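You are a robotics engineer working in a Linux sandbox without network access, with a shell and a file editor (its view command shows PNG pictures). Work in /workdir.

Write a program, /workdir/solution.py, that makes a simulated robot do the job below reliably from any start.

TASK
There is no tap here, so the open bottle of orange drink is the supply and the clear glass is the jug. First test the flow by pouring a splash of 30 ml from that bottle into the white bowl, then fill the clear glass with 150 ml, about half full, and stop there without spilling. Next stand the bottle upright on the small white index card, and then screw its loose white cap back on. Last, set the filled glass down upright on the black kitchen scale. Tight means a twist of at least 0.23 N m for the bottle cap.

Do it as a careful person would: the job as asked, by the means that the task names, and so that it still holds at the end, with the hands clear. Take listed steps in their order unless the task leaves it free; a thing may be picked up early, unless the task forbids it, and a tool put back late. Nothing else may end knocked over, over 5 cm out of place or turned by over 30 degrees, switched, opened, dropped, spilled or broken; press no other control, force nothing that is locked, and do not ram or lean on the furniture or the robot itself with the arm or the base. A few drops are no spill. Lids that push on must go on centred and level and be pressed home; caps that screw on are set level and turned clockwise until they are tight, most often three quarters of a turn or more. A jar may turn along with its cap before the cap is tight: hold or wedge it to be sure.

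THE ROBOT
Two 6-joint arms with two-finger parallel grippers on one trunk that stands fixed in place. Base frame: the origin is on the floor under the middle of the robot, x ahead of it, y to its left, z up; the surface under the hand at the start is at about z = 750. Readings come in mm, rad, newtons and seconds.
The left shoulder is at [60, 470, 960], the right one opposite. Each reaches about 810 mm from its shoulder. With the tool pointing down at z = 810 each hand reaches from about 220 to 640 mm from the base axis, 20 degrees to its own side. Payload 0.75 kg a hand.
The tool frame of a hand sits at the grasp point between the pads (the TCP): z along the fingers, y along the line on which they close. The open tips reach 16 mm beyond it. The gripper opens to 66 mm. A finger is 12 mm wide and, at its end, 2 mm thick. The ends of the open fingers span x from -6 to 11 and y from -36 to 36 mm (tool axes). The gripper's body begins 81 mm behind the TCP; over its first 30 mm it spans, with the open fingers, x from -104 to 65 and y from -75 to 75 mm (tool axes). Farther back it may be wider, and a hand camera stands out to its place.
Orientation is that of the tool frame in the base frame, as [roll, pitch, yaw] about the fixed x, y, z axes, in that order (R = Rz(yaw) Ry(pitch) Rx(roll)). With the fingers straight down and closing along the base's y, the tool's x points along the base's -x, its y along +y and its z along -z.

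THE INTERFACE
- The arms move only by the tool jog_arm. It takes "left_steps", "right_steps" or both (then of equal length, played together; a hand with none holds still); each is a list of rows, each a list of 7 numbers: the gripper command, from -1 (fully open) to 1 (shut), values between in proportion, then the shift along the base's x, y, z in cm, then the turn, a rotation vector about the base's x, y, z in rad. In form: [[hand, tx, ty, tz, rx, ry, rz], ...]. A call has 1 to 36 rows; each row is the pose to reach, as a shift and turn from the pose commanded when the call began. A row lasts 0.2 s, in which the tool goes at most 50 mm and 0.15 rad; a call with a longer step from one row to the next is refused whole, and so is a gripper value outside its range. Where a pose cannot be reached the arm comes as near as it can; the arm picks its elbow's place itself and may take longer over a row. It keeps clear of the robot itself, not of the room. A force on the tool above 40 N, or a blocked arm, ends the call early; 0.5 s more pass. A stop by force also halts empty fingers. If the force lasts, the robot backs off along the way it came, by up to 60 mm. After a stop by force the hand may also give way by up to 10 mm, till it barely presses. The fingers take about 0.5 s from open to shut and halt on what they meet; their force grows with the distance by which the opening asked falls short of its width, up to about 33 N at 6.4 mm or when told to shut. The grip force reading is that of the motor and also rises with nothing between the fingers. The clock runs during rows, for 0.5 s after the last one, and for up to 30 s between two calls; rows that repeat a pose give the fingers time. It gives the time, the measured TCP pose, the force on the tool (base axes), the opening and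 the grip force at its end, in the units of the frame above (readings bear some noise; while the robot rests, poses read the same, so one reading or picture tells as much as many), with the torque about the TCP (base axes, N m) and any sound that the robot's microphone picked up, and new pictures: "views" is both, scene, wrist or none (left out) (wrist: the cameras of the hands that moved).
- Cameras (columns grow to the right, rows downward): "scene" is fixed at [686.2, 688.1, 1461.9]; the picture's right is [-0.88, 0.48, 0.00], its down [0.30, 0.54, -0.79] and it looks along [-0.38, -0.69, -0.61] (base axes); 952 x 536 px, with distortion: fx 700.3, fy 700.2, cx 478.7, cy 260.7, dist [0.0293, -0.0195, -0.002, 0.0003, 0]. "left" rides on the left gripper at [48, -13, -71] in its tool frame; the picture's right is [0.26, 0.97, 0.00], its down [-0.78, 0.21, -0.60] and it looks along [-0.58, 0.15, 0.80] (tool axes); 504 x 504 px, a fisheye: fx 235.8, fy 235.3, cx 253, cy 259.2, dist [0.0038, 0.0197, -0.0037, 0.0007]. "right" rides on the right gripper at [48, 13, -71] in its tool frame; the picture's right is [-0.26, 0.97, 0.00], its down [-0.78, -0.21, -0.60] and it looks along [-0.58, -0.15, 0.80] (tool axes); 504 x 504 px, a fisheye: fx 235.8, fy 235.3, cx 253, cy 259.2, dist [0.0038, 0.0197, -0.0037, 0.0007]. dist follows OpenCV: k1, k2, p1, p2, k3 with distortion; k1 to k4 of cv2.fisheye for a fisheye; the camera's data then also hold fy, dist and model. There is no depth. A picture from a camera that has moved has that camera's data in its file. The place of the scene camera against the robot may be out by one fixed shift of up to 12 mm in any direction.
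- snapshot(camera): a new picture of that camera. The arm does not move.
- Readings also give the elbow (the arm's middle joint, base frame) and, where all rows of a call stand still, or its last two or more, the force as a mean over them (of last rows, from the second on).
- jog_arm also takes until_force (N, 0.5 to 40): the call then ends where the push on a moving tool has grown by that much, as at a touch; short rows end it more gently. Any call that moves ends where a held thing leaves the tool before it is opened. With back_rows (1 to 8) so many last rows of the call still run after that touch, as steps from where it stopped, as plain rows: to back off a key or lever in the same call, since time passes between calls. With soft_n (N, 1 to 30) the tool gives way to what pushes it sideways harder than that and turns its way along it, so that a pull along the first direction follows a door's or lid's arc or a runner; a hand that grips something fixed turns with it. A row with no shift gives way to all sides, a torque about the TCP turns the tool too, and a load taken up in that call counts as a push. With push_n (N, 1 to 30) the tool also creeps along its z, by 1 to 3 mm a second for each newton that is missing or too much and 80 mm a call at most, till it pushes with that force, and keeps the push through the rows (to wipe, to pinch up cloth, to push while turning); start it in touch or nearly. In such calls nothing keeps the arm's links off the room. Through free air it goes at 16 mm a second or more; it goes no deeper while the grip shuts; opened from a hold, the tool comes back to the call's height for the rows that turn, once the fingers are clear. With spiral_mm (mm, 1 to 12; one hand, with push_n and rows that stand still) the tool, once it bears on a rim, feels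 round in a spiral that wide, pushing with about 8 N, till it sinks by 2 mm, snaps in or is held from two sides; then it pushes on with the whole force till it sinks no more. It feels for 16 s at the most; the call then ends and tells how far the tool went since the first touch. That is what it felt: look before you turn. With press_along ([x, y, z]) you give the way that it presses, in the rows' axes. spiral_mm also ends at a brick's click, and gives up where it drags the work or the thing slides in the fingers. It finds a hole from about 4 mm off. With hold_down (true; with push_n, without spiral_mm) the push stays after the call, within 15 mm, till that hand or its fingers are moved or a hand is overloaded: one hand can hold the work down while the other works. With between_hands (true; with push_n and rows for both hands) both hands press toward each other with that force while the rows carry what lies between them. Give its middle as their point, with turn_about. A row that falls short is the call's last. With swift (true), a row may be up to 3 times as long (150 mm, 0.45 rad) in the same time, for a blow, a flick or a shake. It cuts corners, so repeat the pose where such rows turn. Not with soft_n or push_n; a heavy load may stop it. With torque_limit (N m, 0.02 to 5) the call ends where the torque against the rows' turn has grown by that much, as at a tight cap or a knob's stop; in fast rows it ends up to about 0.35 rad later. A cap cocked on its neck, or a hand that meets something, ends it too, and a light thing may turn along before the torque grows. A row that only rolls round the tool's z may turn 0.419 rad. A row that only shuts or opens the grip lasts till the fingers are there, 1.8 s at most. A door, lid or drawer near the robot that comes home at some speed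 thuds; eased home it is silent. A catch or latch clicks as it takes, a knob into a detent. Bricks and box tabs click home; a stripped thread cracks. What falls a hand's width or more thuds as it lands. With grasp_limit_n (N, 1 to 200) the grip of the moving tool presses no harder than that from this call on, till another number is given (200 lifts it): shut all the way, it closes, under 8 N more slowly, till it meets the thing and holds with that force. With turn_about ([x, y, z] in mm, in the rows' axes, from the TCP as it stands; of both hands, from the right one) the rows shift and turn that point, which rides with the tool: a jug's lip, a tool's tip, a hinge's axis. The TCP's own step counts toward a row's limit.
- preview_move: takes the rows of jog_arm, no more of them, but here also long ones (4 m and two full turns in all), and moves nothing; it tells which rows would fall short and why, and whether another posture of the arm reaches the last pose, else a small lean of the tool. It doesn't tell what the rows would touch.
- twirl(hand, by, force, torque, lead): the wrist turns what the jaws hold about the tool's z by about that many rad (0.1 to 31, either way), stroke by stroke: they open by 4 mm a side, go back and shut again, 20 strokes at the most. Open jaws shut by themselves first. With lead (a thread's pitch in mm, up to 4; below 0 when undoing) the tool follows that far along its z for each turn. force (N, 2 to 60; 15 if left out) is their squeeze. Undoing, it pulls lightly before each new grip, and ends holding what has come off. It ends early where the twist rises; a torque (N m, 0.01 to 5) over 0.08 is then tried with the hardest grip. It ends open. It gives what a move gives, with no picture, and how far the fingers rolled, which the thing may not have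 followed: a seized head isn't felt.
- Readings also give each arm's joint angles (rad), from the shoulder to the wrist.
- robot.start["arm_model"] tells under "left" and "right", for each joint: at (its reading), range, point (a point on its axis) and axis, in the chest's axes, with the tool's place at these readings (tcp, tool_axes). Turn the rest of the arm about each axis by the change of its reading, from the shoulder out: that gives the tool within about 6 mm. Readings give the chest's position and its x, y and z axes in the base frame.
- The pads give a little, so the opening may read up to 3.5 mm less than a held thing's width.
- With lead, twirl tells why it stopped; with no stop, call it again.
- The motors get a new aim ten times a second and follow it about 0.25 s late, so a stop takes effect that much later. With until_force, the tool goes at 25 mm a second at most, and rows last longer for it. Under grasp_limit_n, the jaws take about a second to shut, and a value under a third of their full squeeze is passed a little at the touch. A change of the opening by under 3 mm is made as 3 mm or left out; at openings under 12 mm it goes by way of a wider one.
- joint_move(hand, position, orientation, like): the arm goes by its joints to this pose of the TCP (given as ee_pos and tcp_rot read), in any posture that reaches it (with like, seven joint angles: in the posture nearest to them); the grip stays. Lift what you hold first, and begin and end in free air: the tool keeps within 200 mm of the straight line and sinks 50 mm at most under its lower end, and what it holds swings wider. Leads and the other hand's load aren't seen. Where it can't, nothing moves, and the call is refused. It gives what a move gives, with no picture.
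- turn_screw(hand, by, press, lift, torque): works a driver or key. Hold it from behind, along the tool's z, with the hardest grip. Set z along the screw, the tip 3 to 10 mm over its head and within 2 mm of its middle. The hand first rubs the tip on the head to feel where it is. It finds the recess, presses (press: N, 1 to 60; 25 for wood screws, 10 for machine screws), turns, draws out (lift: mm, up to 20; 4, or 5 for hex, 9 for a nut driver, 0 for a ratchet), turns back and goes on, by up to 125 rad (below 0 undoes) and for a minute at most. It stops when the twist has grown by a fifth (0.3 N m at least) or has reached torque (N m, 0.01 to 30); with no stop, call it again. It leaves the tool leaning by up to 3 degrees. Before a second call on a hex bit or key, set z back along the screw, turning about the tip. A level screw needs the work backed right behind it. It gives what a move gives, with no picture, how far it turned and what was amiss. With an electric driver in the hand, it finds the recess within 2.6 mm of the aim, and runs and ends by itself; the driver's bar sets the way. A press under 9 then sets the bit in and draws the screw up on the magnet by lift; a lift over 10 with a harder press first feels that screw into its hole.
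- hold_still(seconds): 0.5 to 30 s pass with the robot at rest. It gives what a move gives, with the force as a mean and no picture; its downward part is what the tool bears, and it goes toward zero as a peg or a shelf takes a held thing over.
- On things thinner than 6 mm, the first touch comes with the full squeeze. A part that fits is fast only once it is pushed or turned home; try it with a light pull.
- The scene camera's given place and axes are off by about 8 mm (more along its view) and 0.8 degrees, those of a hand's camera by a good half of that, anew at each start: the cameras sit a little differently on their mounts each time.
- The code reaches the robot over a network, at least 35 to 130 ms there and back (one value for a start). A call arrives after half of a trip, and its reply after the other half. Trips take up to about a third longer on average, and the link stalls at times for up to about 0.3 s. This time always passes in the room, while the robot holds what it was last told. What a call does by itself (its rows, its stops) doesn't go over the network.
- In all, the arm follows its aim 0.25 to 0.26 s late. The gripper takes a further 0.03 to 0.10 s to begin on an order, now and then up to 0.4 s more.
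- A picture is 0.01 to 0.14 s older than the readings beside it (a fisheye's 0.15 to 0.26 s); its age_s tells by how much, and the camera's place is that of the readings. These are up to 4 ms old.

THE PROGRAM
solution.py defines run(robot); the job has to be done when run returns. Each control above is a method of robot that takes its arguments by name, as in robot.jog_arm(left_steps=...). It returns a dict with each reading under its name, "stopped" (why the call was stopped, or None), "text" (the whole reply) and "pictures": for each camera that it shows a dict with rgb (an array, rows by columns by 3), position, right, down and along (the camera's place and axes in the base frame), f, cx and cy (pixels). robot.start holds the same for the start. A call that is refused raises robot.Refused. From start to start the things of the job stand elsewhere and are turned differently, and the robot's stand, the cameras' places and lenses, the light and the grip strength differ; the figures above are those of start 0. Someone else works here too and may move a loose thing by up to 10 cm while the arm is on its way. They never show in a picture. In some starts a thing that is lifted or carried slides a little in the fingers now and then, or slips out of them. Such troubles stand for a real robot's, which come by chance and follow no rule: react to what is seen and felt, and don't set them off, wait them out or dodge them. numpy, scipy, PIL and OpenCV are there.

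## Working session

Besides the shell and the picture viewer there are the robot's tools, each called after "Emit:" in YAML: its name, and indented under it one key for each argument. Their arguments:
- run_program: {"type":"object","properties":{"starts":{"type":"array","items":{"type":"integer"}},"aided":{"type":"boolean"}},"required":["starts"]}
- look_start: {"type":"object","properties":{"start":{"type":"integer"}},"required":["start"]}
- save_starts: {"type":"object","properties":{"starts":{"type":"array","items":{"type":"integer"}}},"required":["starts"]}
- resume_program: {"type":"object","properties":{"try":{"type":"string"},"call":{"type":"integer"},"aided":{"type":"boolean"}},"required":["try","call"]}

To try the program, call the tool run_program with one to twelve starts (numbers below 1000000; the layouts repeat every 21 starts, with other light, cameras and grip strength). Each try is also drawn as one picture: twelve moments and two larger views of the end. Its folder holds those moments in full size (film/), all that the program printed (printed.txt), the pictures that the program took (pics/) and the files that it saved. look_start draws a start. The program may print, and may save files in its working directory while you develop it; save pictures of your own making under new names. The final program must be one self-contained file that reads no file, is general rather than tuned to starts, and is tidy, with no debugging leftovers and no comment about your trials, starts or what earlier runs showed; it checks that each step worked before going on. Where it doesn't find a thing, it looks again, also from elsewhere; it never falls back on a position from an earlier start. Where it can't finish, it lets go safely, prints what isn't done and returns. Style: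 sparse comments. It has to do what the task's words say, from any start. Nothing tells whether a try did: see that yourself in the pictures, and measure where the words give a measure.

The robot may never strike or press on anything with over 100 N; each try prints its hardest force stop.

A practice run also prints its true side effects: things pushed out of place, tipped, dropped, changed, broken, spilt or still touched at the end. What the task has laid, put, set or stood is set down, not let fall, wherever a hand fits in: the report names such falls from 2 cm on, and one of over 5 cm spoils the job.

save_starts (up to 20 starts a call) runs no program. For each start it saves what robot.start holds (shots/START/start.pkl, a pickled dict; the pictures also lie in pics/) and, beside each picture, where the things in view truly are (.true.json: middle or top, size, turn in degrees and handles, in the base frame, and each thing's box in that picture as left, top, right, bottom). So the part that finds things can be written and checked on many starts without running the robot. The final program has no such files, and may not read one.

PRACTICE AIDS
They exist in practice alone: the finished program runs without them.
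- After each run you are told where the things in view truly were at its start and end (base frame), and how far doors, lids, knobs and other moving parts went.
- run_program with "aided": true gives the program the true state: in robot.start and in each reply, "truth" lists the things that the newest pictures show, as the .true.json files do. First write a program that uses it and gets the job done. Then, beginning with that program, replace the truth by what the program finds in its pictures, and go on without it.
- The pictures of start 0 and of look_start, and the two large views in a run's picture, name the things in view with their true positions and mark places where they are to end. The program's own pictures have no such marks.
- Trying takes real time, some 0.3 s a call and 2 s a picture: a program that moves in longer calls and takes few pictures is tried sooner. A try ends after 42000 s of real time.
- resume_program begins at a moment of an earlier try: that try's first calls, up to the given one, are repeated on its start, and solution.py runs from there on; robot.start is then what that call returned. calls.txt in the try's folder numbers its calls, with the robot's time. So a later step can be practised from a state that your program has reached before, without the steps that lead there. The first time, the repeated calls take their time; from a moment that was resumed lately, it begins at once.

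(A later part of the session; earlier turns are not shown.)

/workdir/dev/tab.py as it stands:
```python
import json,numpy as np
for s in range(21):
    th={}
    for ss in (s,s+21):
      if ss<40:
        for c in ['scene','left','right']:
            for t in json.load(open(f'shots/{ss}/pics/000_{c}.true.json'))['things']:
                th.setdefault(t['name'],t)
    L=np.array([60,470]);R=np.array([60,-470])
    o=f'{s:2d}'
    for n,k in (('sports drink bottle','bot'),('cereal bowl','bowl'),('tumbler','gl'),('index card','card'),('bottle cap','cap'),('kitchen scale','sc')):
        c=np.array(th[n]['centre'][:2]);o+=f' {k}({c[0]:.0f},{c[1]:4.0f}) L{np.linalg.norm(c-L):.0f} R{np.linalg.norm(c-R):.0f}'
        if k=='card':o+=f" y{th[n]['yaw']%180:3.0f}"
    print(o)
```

```bash
cd /workdir && cat src/c_job.py && cat dev/f2.py dev/harness.py dev/log.py dev/build.py
```

```text
class Job:
    # Hand, its place, its yaw and pitch, and the spot on the table that it then overlooks.
    VIEWS = [('left', (400, 280, 1090), (-1.2, 1.5), (430, 230)), ('right', (360, -160, 1090), (0.8, 1.2), (440, -80)),
             ('left', (420, 170, 1090), (-1.2, 1.2), (430, 80)), ('right', (420, -240, 1090), (1.2, 1.3), (450, -170)),
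             ('left', (310, 200, 1070), (-1.2, 1.35), (370, 110)), ('left', (480, 400, 1090), (-0.6, 1.5), (430, 380))]
    SURE = {'bottle': 0.72, 'bowl': 0.75, 'glass': 0.75, 'cap': 0.85, 'card': 0.8, 'scale': 0.7}
    CARRY = TABLE + 310
    STROKE = 1.3

    def __init__(self, robot):
        self.bot = Bot(robot)
        self.left, self.right = self.bot.left, self.bot.right
        self.eyes = {arm: Eye(arm) for arm in (self.left, self.right)}
        self.place, self.yaw = {}, {}

    def note(self, shape, seen):
        self.place[shape.name], self.yaw[shape.name] = seen.level, seen.yaw

    def survey(self, shapes, arms):
        """Look over the table from one place after another, until these things are found."""
        best, used = {}, set()
        known = self.place.get(shapes[0].name)
        for name, p, angles, spot in sorted(self.VIEWS, key=lambda view: 0 if known is None else span(view[3], known)):
            arm = getattr(self.bot, name)
            wanted = [shape for shape in shapes if best.get(shape.name, 0) < self.SURE[shape.name]]
            if wanted and arm in arms:
                arm.travel(arm.inverse(np.array(p, float), tool(*angles)))
                used.add(arm)
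                view = self.eyes[arm].look()
                for shape in wanted:
                    seen = view.find(shape, spot, 260)
                    if seen and seen.score > best.get(shape.name, self.SURE[shape.name] - 0.15):
                        best[shape.name] = seen.score
                        self.note(shape, seen)
        for arm in used - {arms[0]}:
            arm.park()
        for shape in shapes:
            if shape.name not in best:
                raise Trouble(f'the {shape.name} was not found')

    def sight(self, arm, shape, radius, view=None):
        """Look for a thing near its last known place."""
        seen = (view or self.eyes[arm].look()).find(shape, self.place[shape.name], radius)
        if not seen or seen.score < self.SURE[shape.name] - 0.2:
            return None
        self.note(shape, seen)
        return seen

    def approach(self, arm, shape, pose, stations):
        """Near a thing by way of stations (so far back, so far up), looking at each.

        pose(place) gives the hand's offset from the thing and its orientation. Gives the pose and the true vertical.
        """
        for _ in range(5):
            offset, R = pose(self.place[shape.name])
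            up = UP
            for index, (back, rise) in enumerate(stations):
                expected = self.place[shape.name]
                p = expected + offset - R[:, 2] * back + UP * rise
                if index:
                    arm.line(p, tilt_to(up) @ R, within=2.5)
                else:
                    arm.travel(arm.inverse(p, R))
                    start = arm.p
                seen = self.sight(arm, shape, 30 if index else 130)
                if not seen or span(seen.level, expected) > (22 if index else 45):
                    break
                up = seen.up + up * (index > 0)
                up /= np.linalg.norm(up)
            else:
                return seen.level + offset, tilt_to(up) @ R, up
            arm.line(start)
            if not seen:
                self.survey([shape], [arm])
        raise Trouble(f'the {shape.name} could not be approached')

    def room(self, arm, p, R, *others):
        """The gap between the hand and the nearest of these standing things."""
        sizes = {'bottle': [(36, 150), (20, 204)], 'glass': [(40, 92)], 'bowl': [(75, 68)]}
        return min(arm.room(p, R, self.place[name], radius, TABLE + top) for name in others for radius, top in sizes[name])

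    def side_on(self, arm, place, rise=1.5, depth=8.0, reach=Arm.EASY_REACH):
        """A level hand, camera on top, with the fingertips round the bottle's axis."""
        def pose(turn):
            R = tool(arm.bearing(place) - arm.side * turn, 0.06, np.pi)
            return UP * rise - depth * R[:, 2], R

        def merit(turn):
            offset, R = pose(turn)
            near, far = place + offset, place + offset - 100 * R[:, 2]
            if not arm.can(near, R, reach) or arm.reach(far, R) < 180:
                return -1e3
            gap = min(self.room(arm, near + (far - near) * k, R, 'glass', 'bowl') for k in (0, 0.25, 0.5))
            return min(gap, 25) - 10 * abs(turn - 0.5) - max(arm.reach(near, R) - Arm.EASY_REACH, 0)

        turn = max(np.arange(0.1 if reach > Arm.EASY_REACH else 0.25, 1.2, 0.05), key=merit)
        if merit(turn) == -1e3:
            raise Trouble(f'the {arm.name} hand cannot reach the bottle')
        return pose(turn)

    def from_above(self, arm, p, others, steepest=np.pi / 2, reach=535):
        """The steepest orientation that reaches this point, clear of the standing things."""
        def merit(angles):
            R = tool(arm.bearing(p) + angles[0], angles[1])
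            if not (arm.can(p, R, reach) and arm.can(p - R[:, 2] * 110, R)):
                return -1e3
            gap = min(self.room(arm, p - R[:, 2] * back, R, *others) for back in (0, 55, 110))
            return min(gap, 30) + 12 * angles[1] - 5 * abs(angles[0])

        angles = max(((turn, pitch) for turn in np.arange(-1.5, 1.51, 0.15) for pitch in np.arange(steepest, 0.6, -0.07)), key=merit)
        if merit(angles) == -1e3:
            raise Trouble(f'the {arm.name} hand cannot reach {np.round(p).tolist()}')
        return tool(arm.bearing(p) + angles[0], angles[1])

    def again_if_lost(self, arm, step):
        for _ in range(3):
            try:
                return step()
            except Lost:
                arm.release()
                arm.line(arm.p + UP * 40)
        return step()

    def take_bottle(self, arm):
        """Take the bottle by its neck, with the fingers below the lip, and lift it clear of everything."""
        for _ in range(4):
            p, R, up = self.approach(arm, BOTTLE, lambda place: self.side_on(arm, place), [(100, 80), (45, 5), (0, 0)])
            if np.linalg.norm(p - arm.p) > 1.5:
                arm.line(p, R, within=1.5)
            self.origin = arm.p, arm.R
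            self.ring, self.axis = np.array([-2.0, 0, 8]), arm.R.T @ up
            if 31 < arm.set_opening(0) < 43 and self.inspect_bottle(arm) and self.ring[0] > -7.5 and 2 < self.ring[2] < 11:
                arm.held_width, arm.load = 35.0, 2.8
                arm.hoist(self.CARRY)
                self.inspect_bottle(arm)
                return
            arm.release()
            arm.line(arm.p - arm.R[:, 2] * 60)
        raise Trouble('the bottle could not be gripped')

    def inspect_bottle(self, arm, view=None):
        """See how the bottle sits in the hand."""
        seen = (view or self.eyes[arm].look()).held(BOTTLE, arm.p + arm.R @ self.ring, arm.R @ self.axis, 0.08)
        if seen.score > 0.45:
            self.ring, self.axis = arm.R.T @ (seen.place - arm.p), arm.R.T @ seen.up
        return seen.score > 0.45

    def set_down(self, arm, height):
        """Lower what is held until it stands, which should be at about this height of the hand, and let go."""
        arm.line(at(arm.p, height + 14), step=14)
        if not arm.lower(height - 35):
            raise Trouble('nothing took the weight of the held thing')
        arm.release(arm.opening + 8)

    def put_bottle_back(self):
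        arm, (p, R) = self.left, self.origin
        arm.line(at(p, self.CARRY), R, step=18)
        self.set_down(arm, p[2])
        arm.set_opening(66)
        arm.line(arm.p - arm.R[:, 2] * 60 + UP * 25)
        if not self.sight(arm, BOTTLE, 40):
            self.survey([BOTTLE], [arm])
        arm.park()

    def spot_on_card(self):
        """The card's middle, or so far along the card that the left hand can reach the bottle to hold it."""
        card, along = self.place['card'], heading(self.yaw['card'])
        spots = [card + along * shift for shift in sorted(np.arange(-22, 23, 2), key=abs)]
        return min(spots, key=lambda spot: max(span(spot, self.left.shoulder), 795))

    def stand_bottle(self):
        arm = self.right
        self.take_bottle(arm)
        for index, aside in enumerate([(0, 80, 20), (0, 70, 10), (0, 130, 0), (0, 20, 40), (0, 80, 20)]):
            spot = self.spot_on_card()
            R = self.side_on(arm, at(spot, TABLE + 187))[1]
            R = tilt_to(R @ self.axis).T @ R
            arm.line(at(spot + R @ aside, self.CARRY) - R @ self.ring, R, step=20)
            view = self.eyes[arm].look()
            self.inspect_bottle(arm, view)
            seen = self.sight(arm, CARD, 130, view.hide(arm.p + arm.R @ self.ring, arm.R @ self.axis, (22, 0), (36, -44), (36, -187)))
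            if seen and span(self.spot_on_card(), spot) < 30:
                break
        else:
            raise Trouble('the card was not found')
        R = tilt_to(R @ self.axis).T @ R
        p = self.spot_on_card() + UP * 186 - R @ self.ring
        arm.line(at(p, arm.p[2] - 30), tilt_to(seen.up) @ R, step=15, within=3)
        self.set_down(arm, p[2])
        arm.set_opening(66)
        self.place['bottle'] = at(self.spot_on_card(), TABLE + 187)
        arm.line(arm.p - arm.R[:, 2] * 70 + UP * 50)
        if not self.sight(arm, BOTTLE, 40):
            raise Trouble('the bottle does not stand on the card')

    def plan_strokes(self, steepest=np.pi / 2, other=None):
        """The right hand's pitch for turning the cap, and the yaw at which a stroke begins."""
        arm, p = self.right, self.place['bottle'] + UP * 28

        def margin(pitch, first):
            turns = [tool(yaw, pitch) for yaw in np.linspace(first, first - self.STROKE, 5)]
            if not all(arm.can(p, R, 535) for R in turns):
                return -1e3
            return min(min(arm.room_to(p, R, other) for R in turns) if other else 99, 22) - 3 * abs(first - self.STROKE / 2 - arm.bearing(p))

        for least in (12, 3):
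            for pitch in np.arange(steepest, 0.6, -0.05):
                first = max(arm.bearing(p) + np.arange(-1, 2.2, 0.1), key=lambda first: margin(pitch, first))
                if margin(pitch, first) > least:
                    return pitch, first
        raise Trouble('there is no room to turn the cap')

    def cap_grip(self, R):
        """From the middle of the cap's top to the hand, with the fingertips 3 mm short of the cap's lower edge."""
        return at(-R @ [5, 0, 10], -12 - (R @ [11, 0, 16])[2])

    def take_cap(self):
        arm = self.right

        def pose(place):
            R = self.from_above(arm, place, ['bottle', 'glass'], self.plan_strokes()[0])
            return self.cap_grip(R), R

        for _ in range(4):
            p, R, up = self.approach(arm, CAP, pose, [(110, 0), (25, 10)])
            arm.line(p + UP * 8, R, step=10, within=2)
            arm.line(p, R, step=4, within=2)
            self.cap, self.cap_axis = arm.R.T @ (self.place['cap'] - arm.p), arm.R.T @ up
            if 36 < arm.set_opening(0) < 44:
                arm.held_width = 40.0
                arm.line(arm.p + UP * 25, step=8)
                arm.line(arm.p - arm.R[:, 2] * 60)
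                self.inspect_cap()
                return
            arm.release()
            arm.line(arm.p - arm.R[:, 2] * 60)
        raise Trouble('the cap could not be gripped')

    def inspect_cap(self, view=None):
        arm = self.right
        seen = (view or self.eyes[arm].look()).held(CAP, arm.p + arm.R @ (self.cap * [1, 0, 1]), arm.R @ self.cap_axis, 0.03)
        if seen.score > 0.5:
            self.cap, self.cap_axis = arm.R.T @ (seen.place - arm.p), arm.R.T @ seen.up
        return seen.score > 0.5

    def hold_bottle(self):
        """The left fingertips take the bottle's shoulder, below where the cap will be."""
        arm = self.left

        def pose(place):
            depth = np.clip(span(place, arm.shoulder) - 785, 10, 21)
            return self.side_on(arm, place, -19, depth, 600)

        back = max(60.0, span(self.place['bottle'], arm.shoulder) - 750)
        p, R, _ = self.approach(arm, BOTTLE, pose, [(back + 50, 100), (back, 30)])
        for _ in range(2):
            (arm.stretch if arm.reach(p, R) > arm.EASY_REACH else arm.line)(p, R)
            expected = self.place['bottle']
            if self.sight(arm, BOTTLE, 20):
                p = p + self.place['bottle'] - expected
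            if np.linalg.norm(p - arm.p) < 5:
                break
        if not 42 < arm.set_opening(0) < 62:
            raise Trouble('the bottle could not be held')

    def seat_cap(self):
        arm = self.right
        pitch, first = self.plan_strokes(np.arcsin(-self.cap_axis[2]), self.left)
        R = tool(first - 0.4, pitch)
        _, _, up = self.approach(arm, BOTTLE, lambda place: (-R @ [25, 0, 75], R), [(0, 40), (0, 0)])
        R = tilt_to(up) @ tilt_to(R @ self.cap_axis).T @ R
        ring = self.place['bottle']
        for _ in range(4):
            arm.line(ring + up * 40 - R @ self.cap, R, step=8, within=1.5)
            view = self.eyes[arm].look()
            self.inspect_cap(view)
            cap = arm.p + arm.R @ self.cap
            seen = view.hide(cap, up, (21, 0), (21, -15)).held(NECK, ring, up, 0.01)
            if seen.score > 0.4:
                ring = seen.place
            if np.linalg.norm(np.cross(ring - cap, up)) < 1.0:
                break
        self.up, self.ring_place = up, ring
def rel(): 
    c, b = true('cap'), true('bottle'); return c - b
def go(robot):
    j = Job(robot); L, Rr = j.left, j.right
    L.take_over(); Rr.take_over()
    j.survey([BOTTLE, BOWL, GLASS], [L, Rr]); log(told(*NAMES))
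    def first():
        j.take_bottle(L); show(L, 'lifted', 'bottle'); j.put_bottle_back(); show(L, 'back', 'bottle')
    j.again_if_lost(L, first)
    j.survey([CARD, CAP], [Rr, L])
    j.again_if_lost(Rr, j.stand_bottle); shot(j.bot, 'scene', 's'); log('STOOD', told('bottle', 'card'), 'spot', j.spot_on_card() - j.place['card'], 'miss', true('bottle') - true('card') - j.spot_on_card() + j.place['card'])
    WATCH[:] = ['bottle', 'cap']
    j.again_if_lost(Rr, j.take_cap); Rr.park()
    j.hold_bottle(); shot(j.bot, 'scene', 's')
    j.seat_cap(); shot(j.bot, 'left', 'hover'); log('HOVER', rel(), told('cap', 'bottle'))
    Rr.lower(Rr.p[2] - 25, 3.); shot(j.bot, 'left', 'down'); shot(j.bot, 'right', 'down'); log('DOWN', rel(), told('cap', 'bottle'))
def run(robot): watched(go, robot, 20)


# ---- dev harness
import builtins, pickle, signal, time, traceback
_LOG = open('log.txt', 'w'); CALLS = []; TRUTH = {}; T0 = time.time(); TAG = ['']
def log(*a): builtins.print(*[np.round(x, 1) if isinstance(x, np.ndarray) else round(x, 2) if isinstance(x, float) else x for x in a], file=_LOG, flush=True)
def _truth(r):
    for t in r.get('truth') or []:
        if t['centre'][0] < 720 or t['name'] not in ('sports drink bottle', 'bottle cap'): TRUTH[t['name']] = t
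_call = Bot.call
def _logged(self, control, **a):
    r = _call(self, control, **a); _truth(r)
    e = {k: v for k, v in self.state.items() if k not in ('pictures', 'text', 'arm_model', 'truth')}
    e.update(control=control, wall=time.time() - T0, tag=TAG[0], truth={k: dict(v) for k, v in TRUTH.items()}, aim={x.name: x.aim.copy() for x in (self.left, self.right)},
             args={k: v for k, v in a.items() if 'steps' not in k}, stopped=r.get('stopped'),
             pictures={c: {k: (cv2.imencode('.png', v)[1] if k == 'rgb' else v) for k, v in p.items()} for c, p in (r.get('pictures') or {}).items()})
    pickle.dump(e, _DUMP); _DUMP.flush()
    if r.get('stopped'): log('STOP', self.state['t'], TAG[0], r['stopped'][:110])
    return r
_DUMP = open('calls.pkl', 'wb'); Bot.call = _logged
NAMES = dict(bottle='sports drink bottle', cap='bottle cap', card='index card', bowl='cereal bowl', glass='tumbler', scale='kitchen scale')
def true(n): return np.array(TRUTH[NAMES[n]]['centre'], float)
def told(*ns): return ' '.join(f"{n}{[int(v) for v in t['centre']]}y{t['yaw']:.0f}t{t.get('tilt')}".replace(' ', '') for n in ns for t in [TRUTH.get(NAMES[n])] if t)
def show(arm, tag, *ns): log(tag, arm.bot.state['t'], arm.name[0], arm.p, 'F', np.round(arm.read('ft_force')).astype(int).tolist(), 'Tz', float(arm.read('wrist_torque') @ arm.R[:, 2]), 'g', arm.opening, told(*ns))
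def shot(bot, cam, tag): TAG[0] = tag; r = bot.call('snapshot', camera=cam); TAG[0] = ''; return r
class Watchdog(BaseException): pass
def _alarm(*a): raise Watchdog()
def watched(fn, robot, minutes):
    pickle.dump({k: v for k, v in robot.start.items()}, open('start.pkl', 'wb'))
    signal.signal(signal.SIGALRM, _alarm); signal.alarm(int(minutes * 60)); _truth(robot.start)
    try: fn(robot)
    except BaseException: log(traceback.format_exc()[-900:]); builtins.print('ended by exception')
    log('real minutes', (time.time() - T0) / 60)

def _wrap(cls, name):
    f = getattr(cls, name)
    def g(self, *a, **k):
        old = TAG[0]; TAG[0] = name
        try: return f(self, *a, **k)
        finally: TAG[0] = old
    setattr(cls, name, g)
for _n in ('survey', 'take_bottle', 'put_bottle_back', 'stand_bottle', 'take_cap', 'hold_bottle', 'seat_cap', 'tighten_cap', 'take_glass', 'weigh_glass', 'pour', 'aim_pour'):
    if hasattr(Job, _n): _wrap(Job, _n)
_find = View.find
def _lfind(self, shape, near, radius):
    s = _find(self, shape, near, radius)
    log('  find', TAG[0], shape.name, *(['none'] if s is None else [s.score, s.level, 'up', np.degrees(s.up[:2]), 'd', span(s.level, near)]))
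    return s
View.find = _lfind
_held = View.held
def _lheld(self, shape, place, up, lean):
    s = _held(self, shape, place, up, lean); R = self.R
    log('  held', TAG[0], shape.name, s.score, 'at', R.T @ (s.place - self.tcp), 'axis', np.degrees(R.T @ s.up))
    return s
View.held = _lheld
_view = Eye.view
def _lview(self, picture):
    v = _view(self, picture); v.R = self.arm.R; return v
Eye.view = _lview
for _n in ('set_opening', 'lower', 'stretch', 'hoist'):
    def _mk(name, f):
        def g(self, *a, **k):
            r = f(self, *a, **k); show(self, f'{name}{[round(float(x)) for x in a if np.ndim(x) == 0]} {r if name == "lower" else ""}', *WATCH); return r
        return g
    setattr(Arm, _n, _mk(_n, getattr(Arm, _n)))
WATCH = ['bottle']
import sys,glob
parts=sorted(glob.glob('/workdir/src/*.py'))
s='\n\n'.join(open(f).read() for f in parts)
if len(sys.argv)>1: s+=open('/workdir/dev/harness.py').read()+''.join(open(f).read() for f in sys.argv[1:])
compile(s,'solution.py','exec'); open('/workdir/solution.py','w').write(s); print(len(s.split('\n')),'lines')
```

```bash
cd /workdir && for s in 7 4 12; do echo "=== $s"; cat runs/017_start$s/log.txt | cut -c1-220; done
```

```text
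=== 7
  find survey bottle 0.84 [543.6  28.5 930.4] up [-1.4 -0.1] d 231.35
  find survey bowl 0.8 [443.4 342.7 820.2] up [-0.4 -0.3] d 113.49
  find survey glass 0.93 [533.6 191.9 844.3] up [-1.   0.9] d 110.34
bottle[543,34,852]y25t0 cap[430,-40,757]y-90t0 card[532,-135,751]y3t0 bowl[447,344,784]y-22t0 glass[543,183,796]y89t0 scale[345,102,759]y84t0
  find take_bottle bottle 0.84 [543.9  32.1 936.6] up [-0.5 -0. ] d 3.66
  find take_bottle bottle 0.81 [545.2  33.2 939. ] up [-0.2 -0.1] d 1.7
  find take_bottle bottle 0.78 [545.1  32.3 937.6] up [-1.4  0.6] d 0.83
set_opening[0]  22.8 l [537.1  34.2 940.6] F [-7, 9, 5] Tz 0.04 g 36.6 bottle[543,34,852]y25t0
  held take_bottle bottle 0.78 at [-2.3  0.5  8.9] axis [57.1 -0.9 -4.6]
stretch[]  34.2 l [ 536.8  146.9 1091. ] F [3, -4, 1] Tz -0.02 g 31.0 bottle[532,145,983]y60t1
hoist[1060]  34.2 l [ 536.8  146.9 1091. ] F [3, -4, 1] Tz -0.02 g 31.0 bottle[532,145,983]y60t1
  held take_bottle bottle 0.52 at [4.6 4.1 6.6] axis [57.   1.1 -5.3]
lifted 34.2 l [ 536.8  146.9 1091. ] F [3, -4, 1] Tz -0.02 g 31.0 bottle[532,145,983]y60t1
STOP 37.0 put_bottle_back stopped in row 8 (left hand): the held thing left the tool; the commanded pose is now the measured one
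set_opening[66]  38.9 l [ 537.6   45.8 1072.6] F [3, -4, 1] Tz -0.11 g 65.7 bottle[638,159,787]y137t92
  find take_bottle bottle 0.55 [ 6.701e+02 -6.000e-01  9.453e+02] up [-1.7  0.6] d 129.28
tion.py", line 964, in g
    try: return f(self, *a, **k)
                ~^^^^^^^^^^^^^^^
  File "solution.py", line 769, in take_bottle
    p, R, up = self.approach(arm, BOTTLE, lambda place: self.side_on(arm, place), [(100, 80), (45, 5), (0, 0)])
               ~~~~~~~~~~~~~^^^^^^^^^^^^^^^^^^^^^^^^^^^^^^^^^^^^^^^^^^^^^^^^^^^^^^^^^^^^^^^^^^^^^^^^^^^^^^^^^^^
  File "solution.py", line 697, in approach
    offset, R = pose(self.place[shape.name])
                ~~~~^^^^^^^^^^^^^^^^^^^^^^^^
  File "solution.py", line 769, in <lambda>
    p, R, up = self.approach(arm, BOTTLE, lambda place: self.side_on(arm, place), [(100, 80), (45, 5), (0, 0)])
                                                        ~~~~~~~~~~~~^^^^^^^^^^^^
  File "solution.py", line 740, in side_on
    raise Trouble(f'the {arm.name} hand cannot reach the bottle')
<run_path>.Trouble: the left hand cannot reach the bottle

real minutes 1.79
=== 4
  find survey bottle 0.76 [542.4 -82.3 931.2] up [-2.9 -4.2] d 331.93
  find survey bowl 0.99 [466.  218.2 816.9] up [-2.5 -2.7] d 37.87
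  find survey glass 0.9 [539.   89.7 839.7] up [-1.3 -1.8] d 177.68
bottle[561,-68,852]y3t0 cap[430,-140,757]y-90t0 card[545,-216,751]y94t0 bowl[474,212,784]y-2t0 glass[552,79,796]y-87t0 scale[365,20,759]y-90t0
  find take_bottle bottle 0.77 [546.3 -92.5 942.5] up [-4.8 -3.5] d 10.94
  find take_bottle bottle 0.76 [547.  -90.3 945.1] up [-4.6 -3.3] d 2.32
  find take_bottle bottle 0.75 [549.5 -88.6 943.2] up [-5.6 -3.3] d 3.07
set_opening[0]  27.8 l [543.6 -84.1 944.4] F [2, -3, 0] Tz 0.08 g 38.2 bottle[561,-68,852]y3t0
  held take_bottle bottle 0.75 at [-1.   0.2  7. ] axis [57.2 -0.1 -4.1]
STOP 35.0 take_bottle stopped in row 14 (left hand): the force on the tool passed its limit at 40 N (the readings are from after the
STOP 36.8 take_bottle stopped in row 6 (left hand): the force on the tool passed its limit at 40 N (the readings are from after the 
STOP 38.8 take_bottle stopped in row 8 (left hand): the force on the tool passed its limit at 40 N (the readings are from after the 
: fn(robot)
         ~~^^^^^^^
  File "solution.py", line 1000, in go
    j.again_if_lost(L, first)
    ~~~~~~~~~~~~~~~^^^^^^^^^^
  File "solution.py", line 760, in again_if_lost
    return step()
  File "solution.py", line 999, in first
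    j.take_bottle(L); show(L, 'lifted', 'bottle'); j.put_bottle_back(); show(L, 'back', 'bottle')
    ~~~~~~~~~~~~~^^^
  File "solution.py", line 964, in g
    try: return f(self, *a, **k)
                ~^^^^^^^^^^^^^^^
  File "solution.py", line 776, in take_bottle
    arm.hoist(self.CARRY)
    ~~~~~~~~~^^^^^^^^^^^^
  File "solution.py", line 988, in g
    r = f(self, *a, **k); show(self, f'{name}{[round(float(x)) for x in a if np.ndim(x) == 0]} {r if name == "lower" else ""}', *WATCH); return r
  File "solution.py", line 320, in hoist
    raise Trouble(f'the {self.name} arm cannot lift the load')
<run_path>.Trouble: the left arm cannot lift the load

real minutes 0.9
=== 12
  find survey bottle 0.86 [512.6 -29.7 932.1] up [-1.1 -0.6] d 272.52
  find survey bowl 1.0 [349.7 252.8 819.4] up [0.8 0.6] d 83.48
  find survey glass 0.81 [500.7 113.8 848.8] up [-1.   0.2] d 136.0
bottle[481,-28,852]y-91t0 cap[380,-140,757]y-90t0 card[476,-255,751]y-44t0 bowl[338,252,784]y100t0 glass[490,94,796]y102t0 scale[337,27,759]y0t0
  find take_bottle bottle 0.79 [473.5 -40.4 938.8] up [-1.4  3.3] d 40.55
  find take_bottle bottle 0.83 [476.1 -38.  940.6] up [0.8 4.6] d 3.56
  find take_bottle bottle 0.81 [476.4 -36.9 941. ] up [0.  5.4] d 1.15
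set_opening[0]  23.5 l [469.8 -33.5 945.5] F [7, -16, 0] Tz -0.21 g 34.6 bottle[481,-28,852]y-92t0
  held take_bottle bottle 0.83 at [-3.5  0.6  7.4] axis [57.2 -0.8 -3.5]
STOP 35.3 take_bottle stopped in row 7 (left hand): the force on the tool passed its limit at 40 N (the readings are from after the 
stretch[]  40.0 l [ 482.3   63.6 1071.5] F [7, -13, -3] Tz 0.0 g 34.6 bottle[488,67,976]y-61t3
hoist[1060]  40.0 l [ 482.3   63.6 1071.5] F [7, -13, -3] Tz 0.0 g 34.6 bottle[488,67,976]y-61t3
  held take_bottle bottle 0.8 at [-3.5  0.4  7. ] axis [57.2  0.8 -3.5]
lifted 40.0 l [ 482.3   63.6 1071.5] F [7, -13, -3] Tz 0.0 g 34.6 bottle[488,67,976]y-61t3
lower[907] True 52.6 l [465.3 -33.7 945.5] F [2, -6, -6] Tz -0.07 g 34.6 bottle[477,-28,852]y-93t0
set_opening[43]  54.0 l [465.3 -33.7 945.5] F [-1, 3, -3] Tz 0.01 g 42.6 bottle[477,-29,852]y-93t0
set_opening[66]  55.5 l [465.4 -33.7 946.7] F [1, 2, -3] Tz 0.01 g 65.7 bottle[477,-29,852]y-93t0
  find put_bottle_back bottle 0.78 [471.6 -39.5 940.6] up [0.3 3.5] d 5.49
back 68.0 l [ 447.5  429.4 1112.6] F [1, -1, -8] Tz 0.0 g 65.7 bottle[477,-29,852]y-93t0
  find survey card 0.61 [492.   54.3 762.9] up [-3.4  2.6] d 186.29
  find survey cap 0.72 [634.5 258.3 774.7] up [-4.7  0.1] d 206.43
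  find survey card 1.0 [ 464.4 -253.8  752.6] up [ 0.9 -1.8] d 175.53
  find survey cap 0.98 [ 349.7 -149.4  780.8] up [-1.6 -2.3] d 113.91
  find take_bottle bottle 0.86 [493.8 -55.9 928.2] up [0.5 1.9] d 27.63
  find take_bottle bottle 0.72 [494.6 -54.6 935.1] up [-0.2  1.6] d 1.49
  find take_bottle bottle 0.78 [493.6 -51.1 933.7] up [-0.2 -0. ] d 3.63
set_opening[0]  98.8 r [486.9 -53.8 936.8] F [0, 1, 6] Tz 0.06 g 37.1 bottle[478,-29,852]y-90t0
  held take_bottle bottle 0.69 at [-0.1 -0.1  6.7] axis [57.1  1.3 -4.1]
hoist[1060]  104.7 r [ 485.8  -54.1 1061.4] F [1, 1, -14] Tz -0.06 g 34.8 bottle[480,-32,977]y-89t1
  held take_bottle bottle 0.69 at [-4.2 -0.9  8.3] axis [57.1  1.  -5.1]
  held stand_bottle bottle 0.75 at [-3.9 -0.7  8.1] axis [57.1 -0.2 -4.5]
  find stand_bottle card 0.74 [ 471.2 -282.5  752.9] up [-0.1 -0.2] d 29.51
lower[908] True 121.6 r [ 449.1 -263.8  943.8] F [-3, -1, -5] Tz 0.05 g 34.8 bottle[445,-235,855]y-102t2
set_opening[43]  123.2 r [ 449.1 -263.9  944.1] F [0, -1, -2] Tz -0.0 g 42.9 bottle[441,-232,854]y-101t0
set_opening[66]  124.8 r [ 449.3 -263.8  944.8] F [-1, -2, -1] Tz 0.02 g 65.9 bottle[441,-232,854]y-101t0
  find stand_bottle bottle 0.78 [ 448.9 -260.7  933.4] up [-0.   1.4] d 9.39
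STOOD bottle[441,-232,854]y-101t0 card[476,-255,751]y-44t0 spot [-14.6  16.5   0. ] miss [-20.4   6.5 103. ]
  find take_cap cap 1.0 [ 369.2 -142.3  769.8] up [ 0.6 -1.6] d 20.77
  find take_cap cap 0.79 [ 376.7 -144.6  766.2] up [ 1.  -1.4] d 7.83
set_opening[0]  145.0 r [ 379.1 -139.2  770. ] F [4, 2, 8] Tz -0.05 g 40.0 bottle[441,-232,854]y-101t0 cap[378,-138,758]y-90t0
  held take_cap cap 0.45 at [ 5.8 -0.4  4.3] axis [ -1.2  -1.3 -57.3]

    try: fn(robot)
         ~~^^^^^^^
  File "solution.py", line 1005, in go
    j.hold_bottle(); shot(j.bot, 'scene', 's')
    ~~~~~~~~~~~~~^^
  File "solution.py", line 964, in g
    try: return f(self, *a, **k)
                ~^^^^^^^^^^^^^^^
  File "solution.py", line 897, in hold_bottle
    p, R, _ = self.approach(arm, BOTTLE, pose, [(back + 50, 100), (back, 30)])
              ~~~~~~~~~~~~~^^^^^^^^^^^^^^^^^^^^^^^^^^^^^^^^^^^^^^^^^^^^^^^^^^^
  File "solution.py", line 697, in approach
    offset, R = pose(self.place[shape.name])
                ~~~~^^^^^^^^^^^^^^^^^^^^^^^^
  File "solution.py", line 894, in pose
    return self.side_on(arm, place, -19, depth, 600)
           ~~~~~~~~~~~~^^^^^^^^^^^^^^^^^^^^^^^^^^^^^
  File "solution.py", line 740, in side_on
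    raise Trouble(f'the {arm.name} hand cannot reach the bottle')
<run_path>.Trouble: the left hand cannot reach the bottle

real minutes 3.96
```

```bash
cd /workdir && for s in 1 3 9; do echo "=== $s"; tail -32 runs/017_start$s/log.txt | cut -c1-220; done; ls runs/017_start1; cat dev/trace2.py dev/sheet.py dev/off.py; python3 dev/tab.py | head -30
```

```text
=== 1
  held stand_bottle bottle 0.77 at [-3.9 -0.3 12.1] axis [57.  -0.9 -6.2]
  find stand_bottle card 0.86 [ 493.1 -199.5  750.5] up [ 3. -2.] d 25.18
lower[907] True 124.7 r [ 481.5 -193.1  945.4] F [0, -1, -2] Tz 0.08 g 35.4 bottle[487,-185,856]y75t3
set_opening[43]  126.3 r [ 481.7 -193.2  946.9] F [-1, 0, -3] Tz -0.05 g 43.6 bottle[479,-182,854]y74t0
set_opening[66]  127.9 r [ 481.7 -193.2  946.9] F [0, -2, -1] Tz -0.04 g 66.0 bottle[478,-182,854]y74t0
  find stand_bottle bottle 0.83 [ 478.1 -185.7  935.9] up [-0.3 -2.4] d 17.61
STOOD bottle[478,-182,854]y74t0 card[479,-200,751]y-91t0 spot [-0.3  4.   0. ] miss [ -0.7  14.  103. ]
  find take_cap cap 1.0 [ 375.4 -141.   768.3] up [ 0.1 -0.7] d 11.51
  find take_cap cap 0.84 [ 377.2 -140.7  766.3] up [-0.3 -0.6] d 1.78
set_opening[0]  148.5 r [ 379.8 -138.1  769.9] F [-9, -11, 4] Tz 0.05 g 39.6 bottle[478,-182,854]y74t0 cap[379,-139,758]y-90t0
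  held take_cap cap 0.63 at [4.3 0.3 5.3] axis [ -5.7   0.1 -57. ]
  find hold_bottle bottle 0.85 [ 485.8 -177.9  937.3] up [-1.6  0.2] d 10.93
  find hold_bottle bottle 0.86 [ 486.8 -177.7  941.3] up [-1.1  0.1] d 1.06
stretch[]  179.9 l [ 481.4 -169.1  920.4] F [2, -5, 6] Tz -0.08 g 65.8 bottle[478,-182,854]y74t0 cap[450,-434,1091]y-123t4
  find hold_bottle bottle 0.81 [ 483.7 -179.3  941.5] up [-0.7 -0.1] d 3.49
stretch[]  181.4 l [ 479.3 -170.1  921.3] F [-7, 14, -1] Tz 0.07 g 65.6 bottle[478,-182,854]y74t0 cap[450,-434,1091]y-123t4
  find hold_bottle bottle 0.84 [ 484.1 -178.3  941.3] up [-0.6  0.1] d 1.06
set_opening[0]  183.6 l [ 478.4 -171.4  923.9] F [-4, 8, 1] Tz 0.13 g 52.2 bottle[479,-182,854]y75t0 cap[450,-434,1090]y-123t4
  find seat_cap bottle 0.97 [ 474.  -181.8  942.1] up [-1.3 -1.4] d 10.68
  find seat_cap bottle 0.75 [ 470.8 -182.   939.1] up [-4.6 -1.4] d 3.14
  held seat_cap cap 0.81 at [3.9 0.3 5.7] axis [ -5.9   0.2 -57. ]
  held seat_cap neck 0.66 at [ 3.5 -5.1 46.6] axis [ -5.6   0.1 -57. ]
  held seat_cap cap 0.81 at [4.  0.3 5.6] axis [ -5.9   0.2 -57. ]
  held seat_cap neck 0.75 at [ 8.5  0.3 40.5] axis [ -5.5   0.  -57. ]
  held seat_cap cap 0.81 at [3.9 0.2 5.6] axis [ -5.9   0.4 -57. ]
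  held seat_cap neck 0.77 at [ 8.5  1.3 44.8] axis [ -5.9   0.1 -57. ]
  held seat_cap cap 0.81 at [3.9 0.2 5.6] axis [ -6.1   0.4 -57. ]
  held seat_cap neck 0.73 at [ 6.6  0.2 44.7] axis [ -5.4   0.1 -57. ]
HOVER [ -2.  -1. 123.] cap[476,-183,977]y-77t3 bottle[478,-182,854]y78t0
lower[966, 3] True 210.9 r [ 477.8 -179.4  976.3] F [-6, -4, -3] Tz -0.0 g 39.6 bottle[479,-182,854]y79t0 cap[479,-181,963]y-77t4
DOWN [  0.   1. 109.] cap[479,-181,963]y-77t4 bottle[479,-182,854]y79t0
real minutes 5.7
=== 3
lower[920] True 129.6 r [ 521.1 -131.4  953.2] F [2, 0, 0] Tz 0.02 g 34.7 bottle[522,-136,856]y-11t3
set_opening[43]  131.0 r [ 521.2 -131.8  953.7] F [2, 1, 0] Tz 0.03 g 42.9 bottle[521,-139,855]y-11t2
set_opening[66]  132.6 r [ 521.  -129.9  955.3] F [4, 5, 0] Tz 0.09 g 65.8 bottle[520,-142,854]y-11t0
  find stand_bottle bottle 0.78 [ 527.1 -141.8  947. ] up [-2.3 -3.8] d 10.76
STOOD bottle[520,-142,854]y-11t0 card[527,-141,751]y92t0 spot [0. 0. 0.] miss [ -7.  -1. 103.]
  find take_cap cap 0.75 [428.4 -46.2 760. ] up [ 0.9 -0. ] d 22.58
  find take_cap cap 1.0 [429.5 -44.  761. ] up [ 2.3 -0.3] d 2.43
set_opening[0]  154.0 r [428.3 -45.4 767.7] F [9, 7, -1] Tz 0.08 g 40.0 bottle[520,-142,854]y-11t0 cap[430,-41,758]y-90t0
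  held take_cap cap 0.91 at [ 2.2 -0.   5.7] axis [-30.6  -0.3 -48.4]
  find hold_bottle bottle 0.87 [ 530.6 -129.5  939.3] up [1.4 1.8] d 12.84
  find hold_bottle bottle 0.94 [ 532.5 -130.6  942.8] up [2.  1.2] d 2.23
stretch[]  185.2 l [ 524.9 -124.   920.8] F [-9, 11, -2] Tz 0.04 g 65.6 bottle[520,-142,854]y-11t0 cap[449,-432,1098]y-142t26
  find hold_bottle bottle 0.77 [ 529.9 -133.5  942.2] up [2.2 1.4] d 3.87
set_opening[0]  187.4 l [ 525.1 -124.9  924.8] F [-3, 4, 0] Tz -0.01 g 52.2 bottle[522,-141,854]y-9t0 cap[449,-433,1098]y-142t26
Traceback (most recent call last):
  File "solution.py", line 956, in watched
    try: fn(robot)
         ~~^^^^^^^
  File "solution.py", line 1006, in go
    j.seat_cap(); shot(j.bot, 'left', 'hover'); log('HOVER', rel(), told('cap', 'bottle'))
    ~~~~~~~~~~^^
  File "solution.py", line 964, in g
    try: return f(self, *a, **k)
                ~^^^^^^^^^^^^^^^
  File "solution.py", line 910, in seat_cap
    pitch, first = self.plan_strokes(np.arcsin(-self.cap_axis[2]), self.left)
                   ~~~~~~~~~~~~~~~~~^^^^^^^^^^^^^^^^^^^^^^^^^^^^^^^^^^^^^^^^^
  File "solution.py", line 853, in plan_strokes
    raise Trouble('there is no room to turn the cap')
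<run_path>.Trouble: there is no room to turn the cap

real minutes 4.63
=== 9
set_opening[66]  139.5 r [ 539.  -178.6  944.9] F [3, 4, -2] Tz 0.01 g 65.5 bottle[538,-167,854]y-99t0
  find stand_bottle bottle 0.82 [ 544.8 -182.8  937.3] up [-0.   1.6] d 2.76
STOOD bottle[538,-167,854]y-99t0 card[547,-183,751]y100t0 spot [-3.  21.8  0. ] miss [ -6.   -5.8 103. ]
  find take_cap cap 0.21 [ 562.5 -162.6  758. ] up [ 2.7 -0. ] d 166.32
  find survey cap 0.95 [409.2 -96.7 771.9] up [-1.1 -1.5] d 35.0
  find take_cap cap 0.79 [426.4 -95.4 763.4] up [-0.5 -0.4] d 17.26
  find take_cap cap 0.96 [430.2 -96.  765. ] up [-0.2 -0.7] d 3.82
set_opening[0]  168.7 r [431.4 -96.  772.1] F [-6, -6, 6] Tz -0.02 g 39.9 bottle[538,-167,854]y-99t0 cap[430,-90,758]y-90t0
  held take_cap cap 0.9 at [4.3 0.1 6.3] axis [-25.7  -0.4 -51.2]

    try: fn(robot)
         ~~^^^^^^^
  File "solution.py", line 1005, in go
    j.hold_bottle(); shot(j.bot, 'scene', 's')
    ~~~~~~~~~~~~~^^
  File "solution.py", line 964, in g
    try: return f(self, *a, **k)
                ~^^^^^^^^^^^^^^^
  File "solution.py", line 897, in hold_bottle
    p, R, _ = self.approach(arm, BOTTLE, pose, [(back + 50, 100), (back, 30)])
              ~~~~~~~~~~~~~^^^^^^^^^^^^^^^^^^^^^^^^^^^^^^^^^^^^^^^^^^^^^^^^^^^
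  File "solution.py", line 697, in approach
    offset, R = pose(self.place[shape.name])
                ~~~~^^^^^^^^^^^^^^^^^^^^^^^^
  File "solution.py", line 894, in pose
    return self.side_on(arm, place, -19, depth, 600)
           ~~~~~~~~~~~~^^^^^^^^^^^^^^^^^^^^^^^^^^^^^
  File "solution.py", line 740, in side_on
    raise Trouble(f'the {arm.name} hand cannot reach the bottle')
<run_path>.Trouble: the left hand cannot reach the bottle

real minutes 4.3
calls.pkl
calls.txt
film
film.png
log.txt
pics
printed.txt
solution.py
start.pkl
# usage: trace2.py run hand first last [thing]
exec(open('/workdir/dev/off.py').read())
run,h=sys.argv[1:3]; f=Fake.__new__(Fake); f.start=pickle.load(open(f'/workdir/runs/{run}/start.pkl','rb')); b=Bot(f); a=getattr(b,h); C=calls(run)
np.set_printoptions(precision=1)
for i,e in list(enumerate(C))[int(sys.argv[3]):int(sys.argv[4]) or None]:
    b.state.update(e)
    if e['control']=='snapshot': continue
    t=[e['truth'].get(NAMES[n]) for n in sys.argv[5:]]
    print(i,e['tag'][:8],'%.1f'%e['t'],a.p,'r%.0f'%a.reach(a.p,a.R),'q',(1000*a.q[1:3]).round().astype(int),'F',a.read('ft_force').round().astype(int),'T',(100*a.read('wrist_torque')).round().astype(int),'g',a.opening,e[h+'_grip_force'],(e['stopped'] or '')[:60],*[f"{[int(v) for v in x['centre']]} y{x['yaw']:.0f} t{x.get('tilt')}" for x in t if x])
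# usage: sheet.py out scale cols run:tag,tag ...   (tag '*' = all)
exec(open('/workdir/dev/off.py').read())
out,sc,cols=sys.argv[1],float(sys.argv[2]),int(sys.argv[3]); ims=[]
for a in sys.argv[4:]:
    pat,tags=a.split(':')
    for run in sorted(glob.glob('/workdir/runs/'+pat),key=lambda s:int(s.split('start')[-1])):
        run=run.split('/')[-1]
        for i,e in enumerate(calls(run)):
            for c,p in e['pictures'].items():
                if tags=='*' or e['tag'] in tags.split(',') or str(i) in tags.split(','):
                    im=decoded(p)['rgb'][:,:,::-1]; im=cv2.resize(im,(int(504*sc),int(504*sc)),interpolation=cv2.INTER_AREA if sc<1 else cv2.INTER_CUBIC)
                    cv2.putText(im,f"{run.split('start')[-1]} {e['tag']} #{i}",(3,14),0,.5,(0,255,255),1); ims.append(im)
while len(ims)%cols: ims.append(np.zeros_like(ims[0]))
cv2.imwrite(out,np.vstack([np.hstack(ims[i:i+cols]) for i in range(0,len(ims),cols)]))
import sys,pickle,json,glob,numpy as np,cv2
sys.path.insert(0,'/workdir/dev')
exec('\n\n'.join(open(f).read() for f in sorted(glob.glob('/workdir/src/*.py'))))
NAMES = dict(bottle='sports drink bottle', cap='bottle cap', card='index card', bowl='cereal bowl', glass='tumbler', scale='kitchen scale')
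class Fake:
    Refused=KeyError
    def __init__(s,n): s.start=pickle.load(open(f'/workdir/shots/{n}/start.pkl','rb'))
def layout(n):
    out={}
    for m in (n,(n+21)%42):
      for f in glob.glob(f'/workdir/shots/{m}/pics/*.true.json'):
        for t in json.load(open(f))['things']:
            for k,v in NAMES.items():
                if t['name']==v and t['centre'][0]<720: out.setdefault(k,np.array(t['centre']+[np.radians(t['yaw'])]))
    return out
def calls(run):
    out=[]
    with open(f'/workdir/runs/{run}/calls.pkl','rb') as f:
        for _ in range(100000):
            try: out.append(pickle.load(f))
            except Exception: break
    return out
def decoded(p): return {**p,'rgb':cv2.imdecode(p['rgb'],1)}
SH=dict(bottle=BOTTLE,bowl=BOWL,glass=GLASS,cap=CAP,card=CARD,scale=SCALE)
np.set_printoptions(linewidth=200,suppress=True,precision=2)
def views(run):
    """yields (entry, eye, view, bot) for every hand picture of a run"""
    f=Fake.__new__(Fake); n=int(run.split('start')[-1]); import os
    f.start=pickle.load(open(f'/workdir/runs/{run}/start.pkl' if os.path.exists(f'/workdir/runs/{run}/start.pkl') else f'/workdir/shots/{n}/start.pkl','rb'))
    b=Bot(f); eyes={a.name:Eye(a) for a in (b.left,b.right)}
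    for i,e in enumerate(calls(run)):
        b.state.update(e); e['i']=i
        for h,p in e['pictures'].items():
            if h in eyes: yield e,eyes[h],eyes[h].view(decoded(p)),b
def tr(e,n):
    t=e['truth'].get(NAMES['bottle' if n=='neck' else n]); return None if t is None else np.array(t['centre'],float)
def posedpts(v,shape,s):
    T=Rotation.align_vectors([s.up],[UP])[0].as_matrix(); yaw=np.arctan2(*(s.place-v.centre)[1::-1]) if shape.yaws is None else s.yaw
    return np.vstack([s.place+e.points@(T@rot_z(yaw)).T for e in shape.outline(span(s.place,v.centre))])
def crop(v,P,text='',size=300,margin=1.5,Q=None):
    uv=v.project(P); c=(uv.min(0)+uv.max(0))/2; h=max(np.ptp(uv,axis=0).max()/2*margin,25); k=size/2/h
    im=v.lens['rgb'][:,:,::-1].copy(); im[v.clear==0]//=2
    im=cv2.warpAffine(im,np.array([[k,0,size/2-k*c[0]],[0,k,size/2-k*c[1]]]),(size,size),flags=cv2.INTER_CUBIC)
    for p in uv: cv2.circle(im,tuple(((p-c)*k+size/2).round().astype(int)),1,(0,255,0),-1)
    for p in ([] if Q is None else v.project(Q)): cv2.circle(im,tuple(((p-c)*k+size/2).round().astype(int)),1,(255,0,255),-1)
    cv2.putText(im,text,(3,14),0,.45,(0,255,255),1); return im
def sheet(ims,cols,out):
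    ims=list(ims)
    while len(ims)%cols: ims.append(np.zeros_like(ims[0]))
    cv2.imwrite(out,np.vstack([np.hstack(ims[i:i+cols]) for i in range(0,len(ims),cols)]))
 0 bot(488,  10) L628 R643 bowl(384, 306) L363 R841 gl(500, 110) L569 R728 card(471,-206) L791 R488 y 90 cap(380, -90) L645 R497 sc(314,  36) L503 R566
 1 bot(504, -92) L716 R583 bowl(391, 302) L371 R840 gl(512,  10) L645 R659 card(480,-200) L791 R499 y 90 cap(380,-140) L689 R460 sc(332,  57) L495 R593
 2 bot(493, -27) L659 R619 bowl(347, 347) L312 R866 gl(488, 177) L519 R776 card(496,-176) L779 R526 y105 cap(380, -90) L645 R497 sc(340,  73) L486 R611
 3 bot(539,  12) L663 R680 bowl(369, 358) L329 R884 gl(536, 209) L543 R829 card(527,-141) L769 R571 y 92 cap(430, -40) L630 R567 sc(365, 120) L464 R664
 4 bot(561, -68) L735 R642 bowl(474, 212) L488 R798 gl(552,  79) L628 R737 card(545,-216) L840 R547 y 94 cap(430,-140) L713 R496 sc(365,  20) L544 R577
 5 bot(505, -25) L666 R629 bowl(436, 287) L418 R845 gl(481,  66) L583 R682 card(501,-176) L782 R530 y 92 cap(380, -90) L645 R497 sc(289,  66) L464 R583
 6 bot(482, -35) L658 R606 bowl(385, 287) L373 R824 gl(487,  79) L579 R696 card(476,-203) L791 R494 y164 cap(380, -90) L645 R497 sc(315,  70) L474 R597
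 7 bot(543,  34) L651 R698 bowl(447, 344) L407 R901 gl(543, 183) L562 R812 card(532,-135) L767 R579 y  3 cap(430, -40) L630 R567 sc(345, 102) L465 R639
 8 bot(499, -95) L716 R577 bowl(391, 320) L363 R857 gl(497,  17) L629 R654 card(480,-200) L791 R499 y 90 cap(380,-140) L689 R460 sc(333,  32) L516 R571
 9 bot(560, -40) L714 R659 bowl(528, 340) L486 R935 gl(532,  61) L625 R710 card(547,-183) L815 R565 y100 cap(430, -90) L671 R530 sc(350,  84) L483 R625
10 bot(545, -39) L703 R649 bowl(463, 281) L445 R852 gl(523, 130) L574 R758 card(530,-150) L778 R569 y 90 cap(430, -90) L671 R530 sc(340,  67) L491 R606
11 bot(554,  -6) L686 R678 bowl(488, 333) L449 R910 gl(540,  90) L612 R738 card(553,-183) L818 R570 y 84 cap(430, -90) L671 R530 sc(386,  69) L517 R630
12 bot(481, -28) L652 R610 bowl(338, 252) L353 R774 gl(490,  94) L571 R709 card(476,-255) L836 R468 y136 cap(380,-140) L689 R460 sc(337,  27) L522 R569
13 bot(494,   0) L640 R640 bowl(412, 361) L368 R902 gl(490, 126) L551 R735 card(477,-167) L761 R515 y 88 cap(380, -90) L645 R497 sc(315,  70) L474 R597
14 bot(484, -39) L662 R605 bowl(347, 278) L345 R801 gl(504, 136) L556 R751 card(476,-197) L786 R498 y118 cap(380, -90) L645 R497 sc(315,  70) L474 R597
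15 bot(510,  10) L644 R658 bowl(416, 350) L376 R894 gl(506, 189) L527 R796 card(480,-100) L708 R560 y 90 cap(380, -40) L602 R536 sc(315, 120) L433 R643
16 bot(510, -40) L680 R622 bowl(343, 316) L322 R835 gl(499,  81) L587 R705 card(480,-150) L749 R528 y 90 cap(380, -90) L645 R497 sc(315,  70) L474 R597
17 bot(537,  33) L647 R693 bowl(410, 394) L358 R932 gl(548, 156) L580 R794 card(525,-142) L769 R569 y 35 cap(430, -40) L630 R567 sc(356, 126) L454 R665
18 bot(508,   5) L646 R653 bowl(388, 385) L339 R916 gl(503, 121) L564 R739 card(480,-150) L749 R528 y 90 cap(380, -90) L645 R497 sc(335,  65) L490 R602
19 bot(491,   7) L633 R643 bowl(420, 397) L367 R939 gl(499, 132) L554 R745 card(480,-149) L748 R529 y 93 cap(380, -40) L602 R536 sc(331, 129) L436 R657
20 bot(496, -29) L663 R620 bowl(384, 258) L387 R797 gl(515,  80) L599 R714 card(473,-246) L827 R470 y152 cap(380,-140) L689 R460 sc(315,  20) L517 R552
```

```bash
cd /workdir && python3 dev/trace2.py 017_start7 left 0 0 bottle | cut -c1-230 | tail -24; cat runs/017_start7/printed.txt | head -20; python3 dev/sheet.py tmp/s.png 1.0 3 '017_start7:take_bottle'
```

```text
0  0.8 [ 303.3  183.9 1083.5] r498 q [  66 1412] F [ 2 -4  0] T [8 0 1] g 66.0 0.0  [543, 34, 852] y25 t0
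1  1.7 [ 303.3  183.9 1083.5] r498 q [  66 1412] F [ 2 -4 -1] T [ 6 -3  3] g 66.0 0.1  [543, 34, 852] y25 t0
2 survey 5.5 [ 400.9  278.5 1088.6] r502 q [  72 1389] F [-8  4 -5] T [ 4 35  1] g 66.0 0.0  [543, 34, 852] y25 t0
4 take_bot 14.4 [ 429.6   70.6 1085.9] r417 q [ 237 1819] F [ 1 -2  5] T [-12  -5  34] g 66.0 0.0  [543, 34, 852] y25 t0
5 take_bot 16.1 [ 440.    56.2 1015.7] r418 q [ 410 1815] F [-7 13  3] T [  1  35 -19] g 66.0 0.0  [543, 34, 852] y25 t0
7 take_bot 18.6 [494.   43.7 945.3] r449 q [ 654 1672] F [-10  12   5] T [ -7 -18  29] g 66.0 0.0  [543, 34, 852] y25 t0
9 take_bot 20.5 [536.3  34.9 939.8] r480 q [ 744 1510] F [-12  14   4] T [-15 -13  29] g 66.0 0.0  [543, 34, 852] y25 t0
11 take_bot 22.8 [537.1  34.2 940.6] r480 q [ 744 1508] F [-7  9  5] T [ 2 -7 -1] g 36.6 32.7  [543, 34, 852] y25 t0
13 take_bot 26.9 [ 573.1  -14.2 1071.3] r554 q [ 737 1031] F [-2 -1 -9] T [-2  6 29] g 31.9 32.8  [571, -10, 966] y26 t1
14 take_bot 30.0 [ 564.1  109.7 1091. ] r554 q [ 698 1028] F [ 14 -20  -6] T [  2 -14 -21] g 31.9 33.1  [560, 109, 985] y61 t2
15 take_bot 31.6 [ 543.5  137.  1182.5] r554 q [ 517 1028] F [ 12 -15  -4] T [  8 -26 -33] g 31.9 33.1  [538, 135, 1077] y61 t3
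16 take_bot 34.2 [ 536.8  146.9 1091. ] r511 q [ 522 1333] F [ 3 -4  1] T [-4 11 34] g 31.0 32.7  [532, 145, 983] y60 t1
18 put_bott 37.0 [ 537.6   45.9 1072.5] r493 q [ 515 1438] F [-1  1  1] T [ -4  17 -11] g 0.0 25.9 stopped in row 8 (left hand): the held thing left the tool;  [632, 160, 789] y117 t87
19  38.9 [ 537.6   45.8 1072.6] r493 q [ 515 1438] F [ 3 -4  1] T [ -7  26 -16] g 65.7 0.0  [638, 159, 787] y137 t92
20  40.3 [ 536.8   45.3 1128.8] r507 q [ 456 1356] F [-2  2 -9] T [  1 -20  30] g 65.7 0.0  [637, 159, 787] y138 t92
21  41.3 [ 536.    47.7 1120.4] r503 q [ 456 1379] F [ 5 -6  5] T [ -3  27 -27] g 65.7 0.1  [637, 159, 787] y138 t92
22  42.4 [ 536.5   47.5 1116.1] r503 q [ 461 1379] F [-9 13 -2] T [  7   2 -37] g 65.7 0.0  [637, 159, 787] y138 t92
23  43.4 [ 537.7   47.5 1111.7] r504 q [ 469 1374] F [-10  16  -3] T [  5   4 -35] g 65.7 0.1  [637, 159, 787] y138 t92
24 take_bot 45.3 [ 432.6   72.2 1095.9] r420 q [ 229 1808] F [  8 -15  -2] T [-4 12 11] g 65.7 0.1  [637, 159, 787] y138 t92
25 take_bot 46.9 [ 439.    57.4 1028.5] r417 q [ 380 1819] F [ 2 -2  5] T [  1  29 -16] g 65.7 0.1  [637, 159, 787] y138 t92
27 take_bot 48.8 [ 439.    57.4 1028.5] r417 q [ 380 1819] F [ 1 -2  5] T [  1  29 -13] g 65.7 0.0  [637, 159, 787] y138 t92
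ended by exception
```

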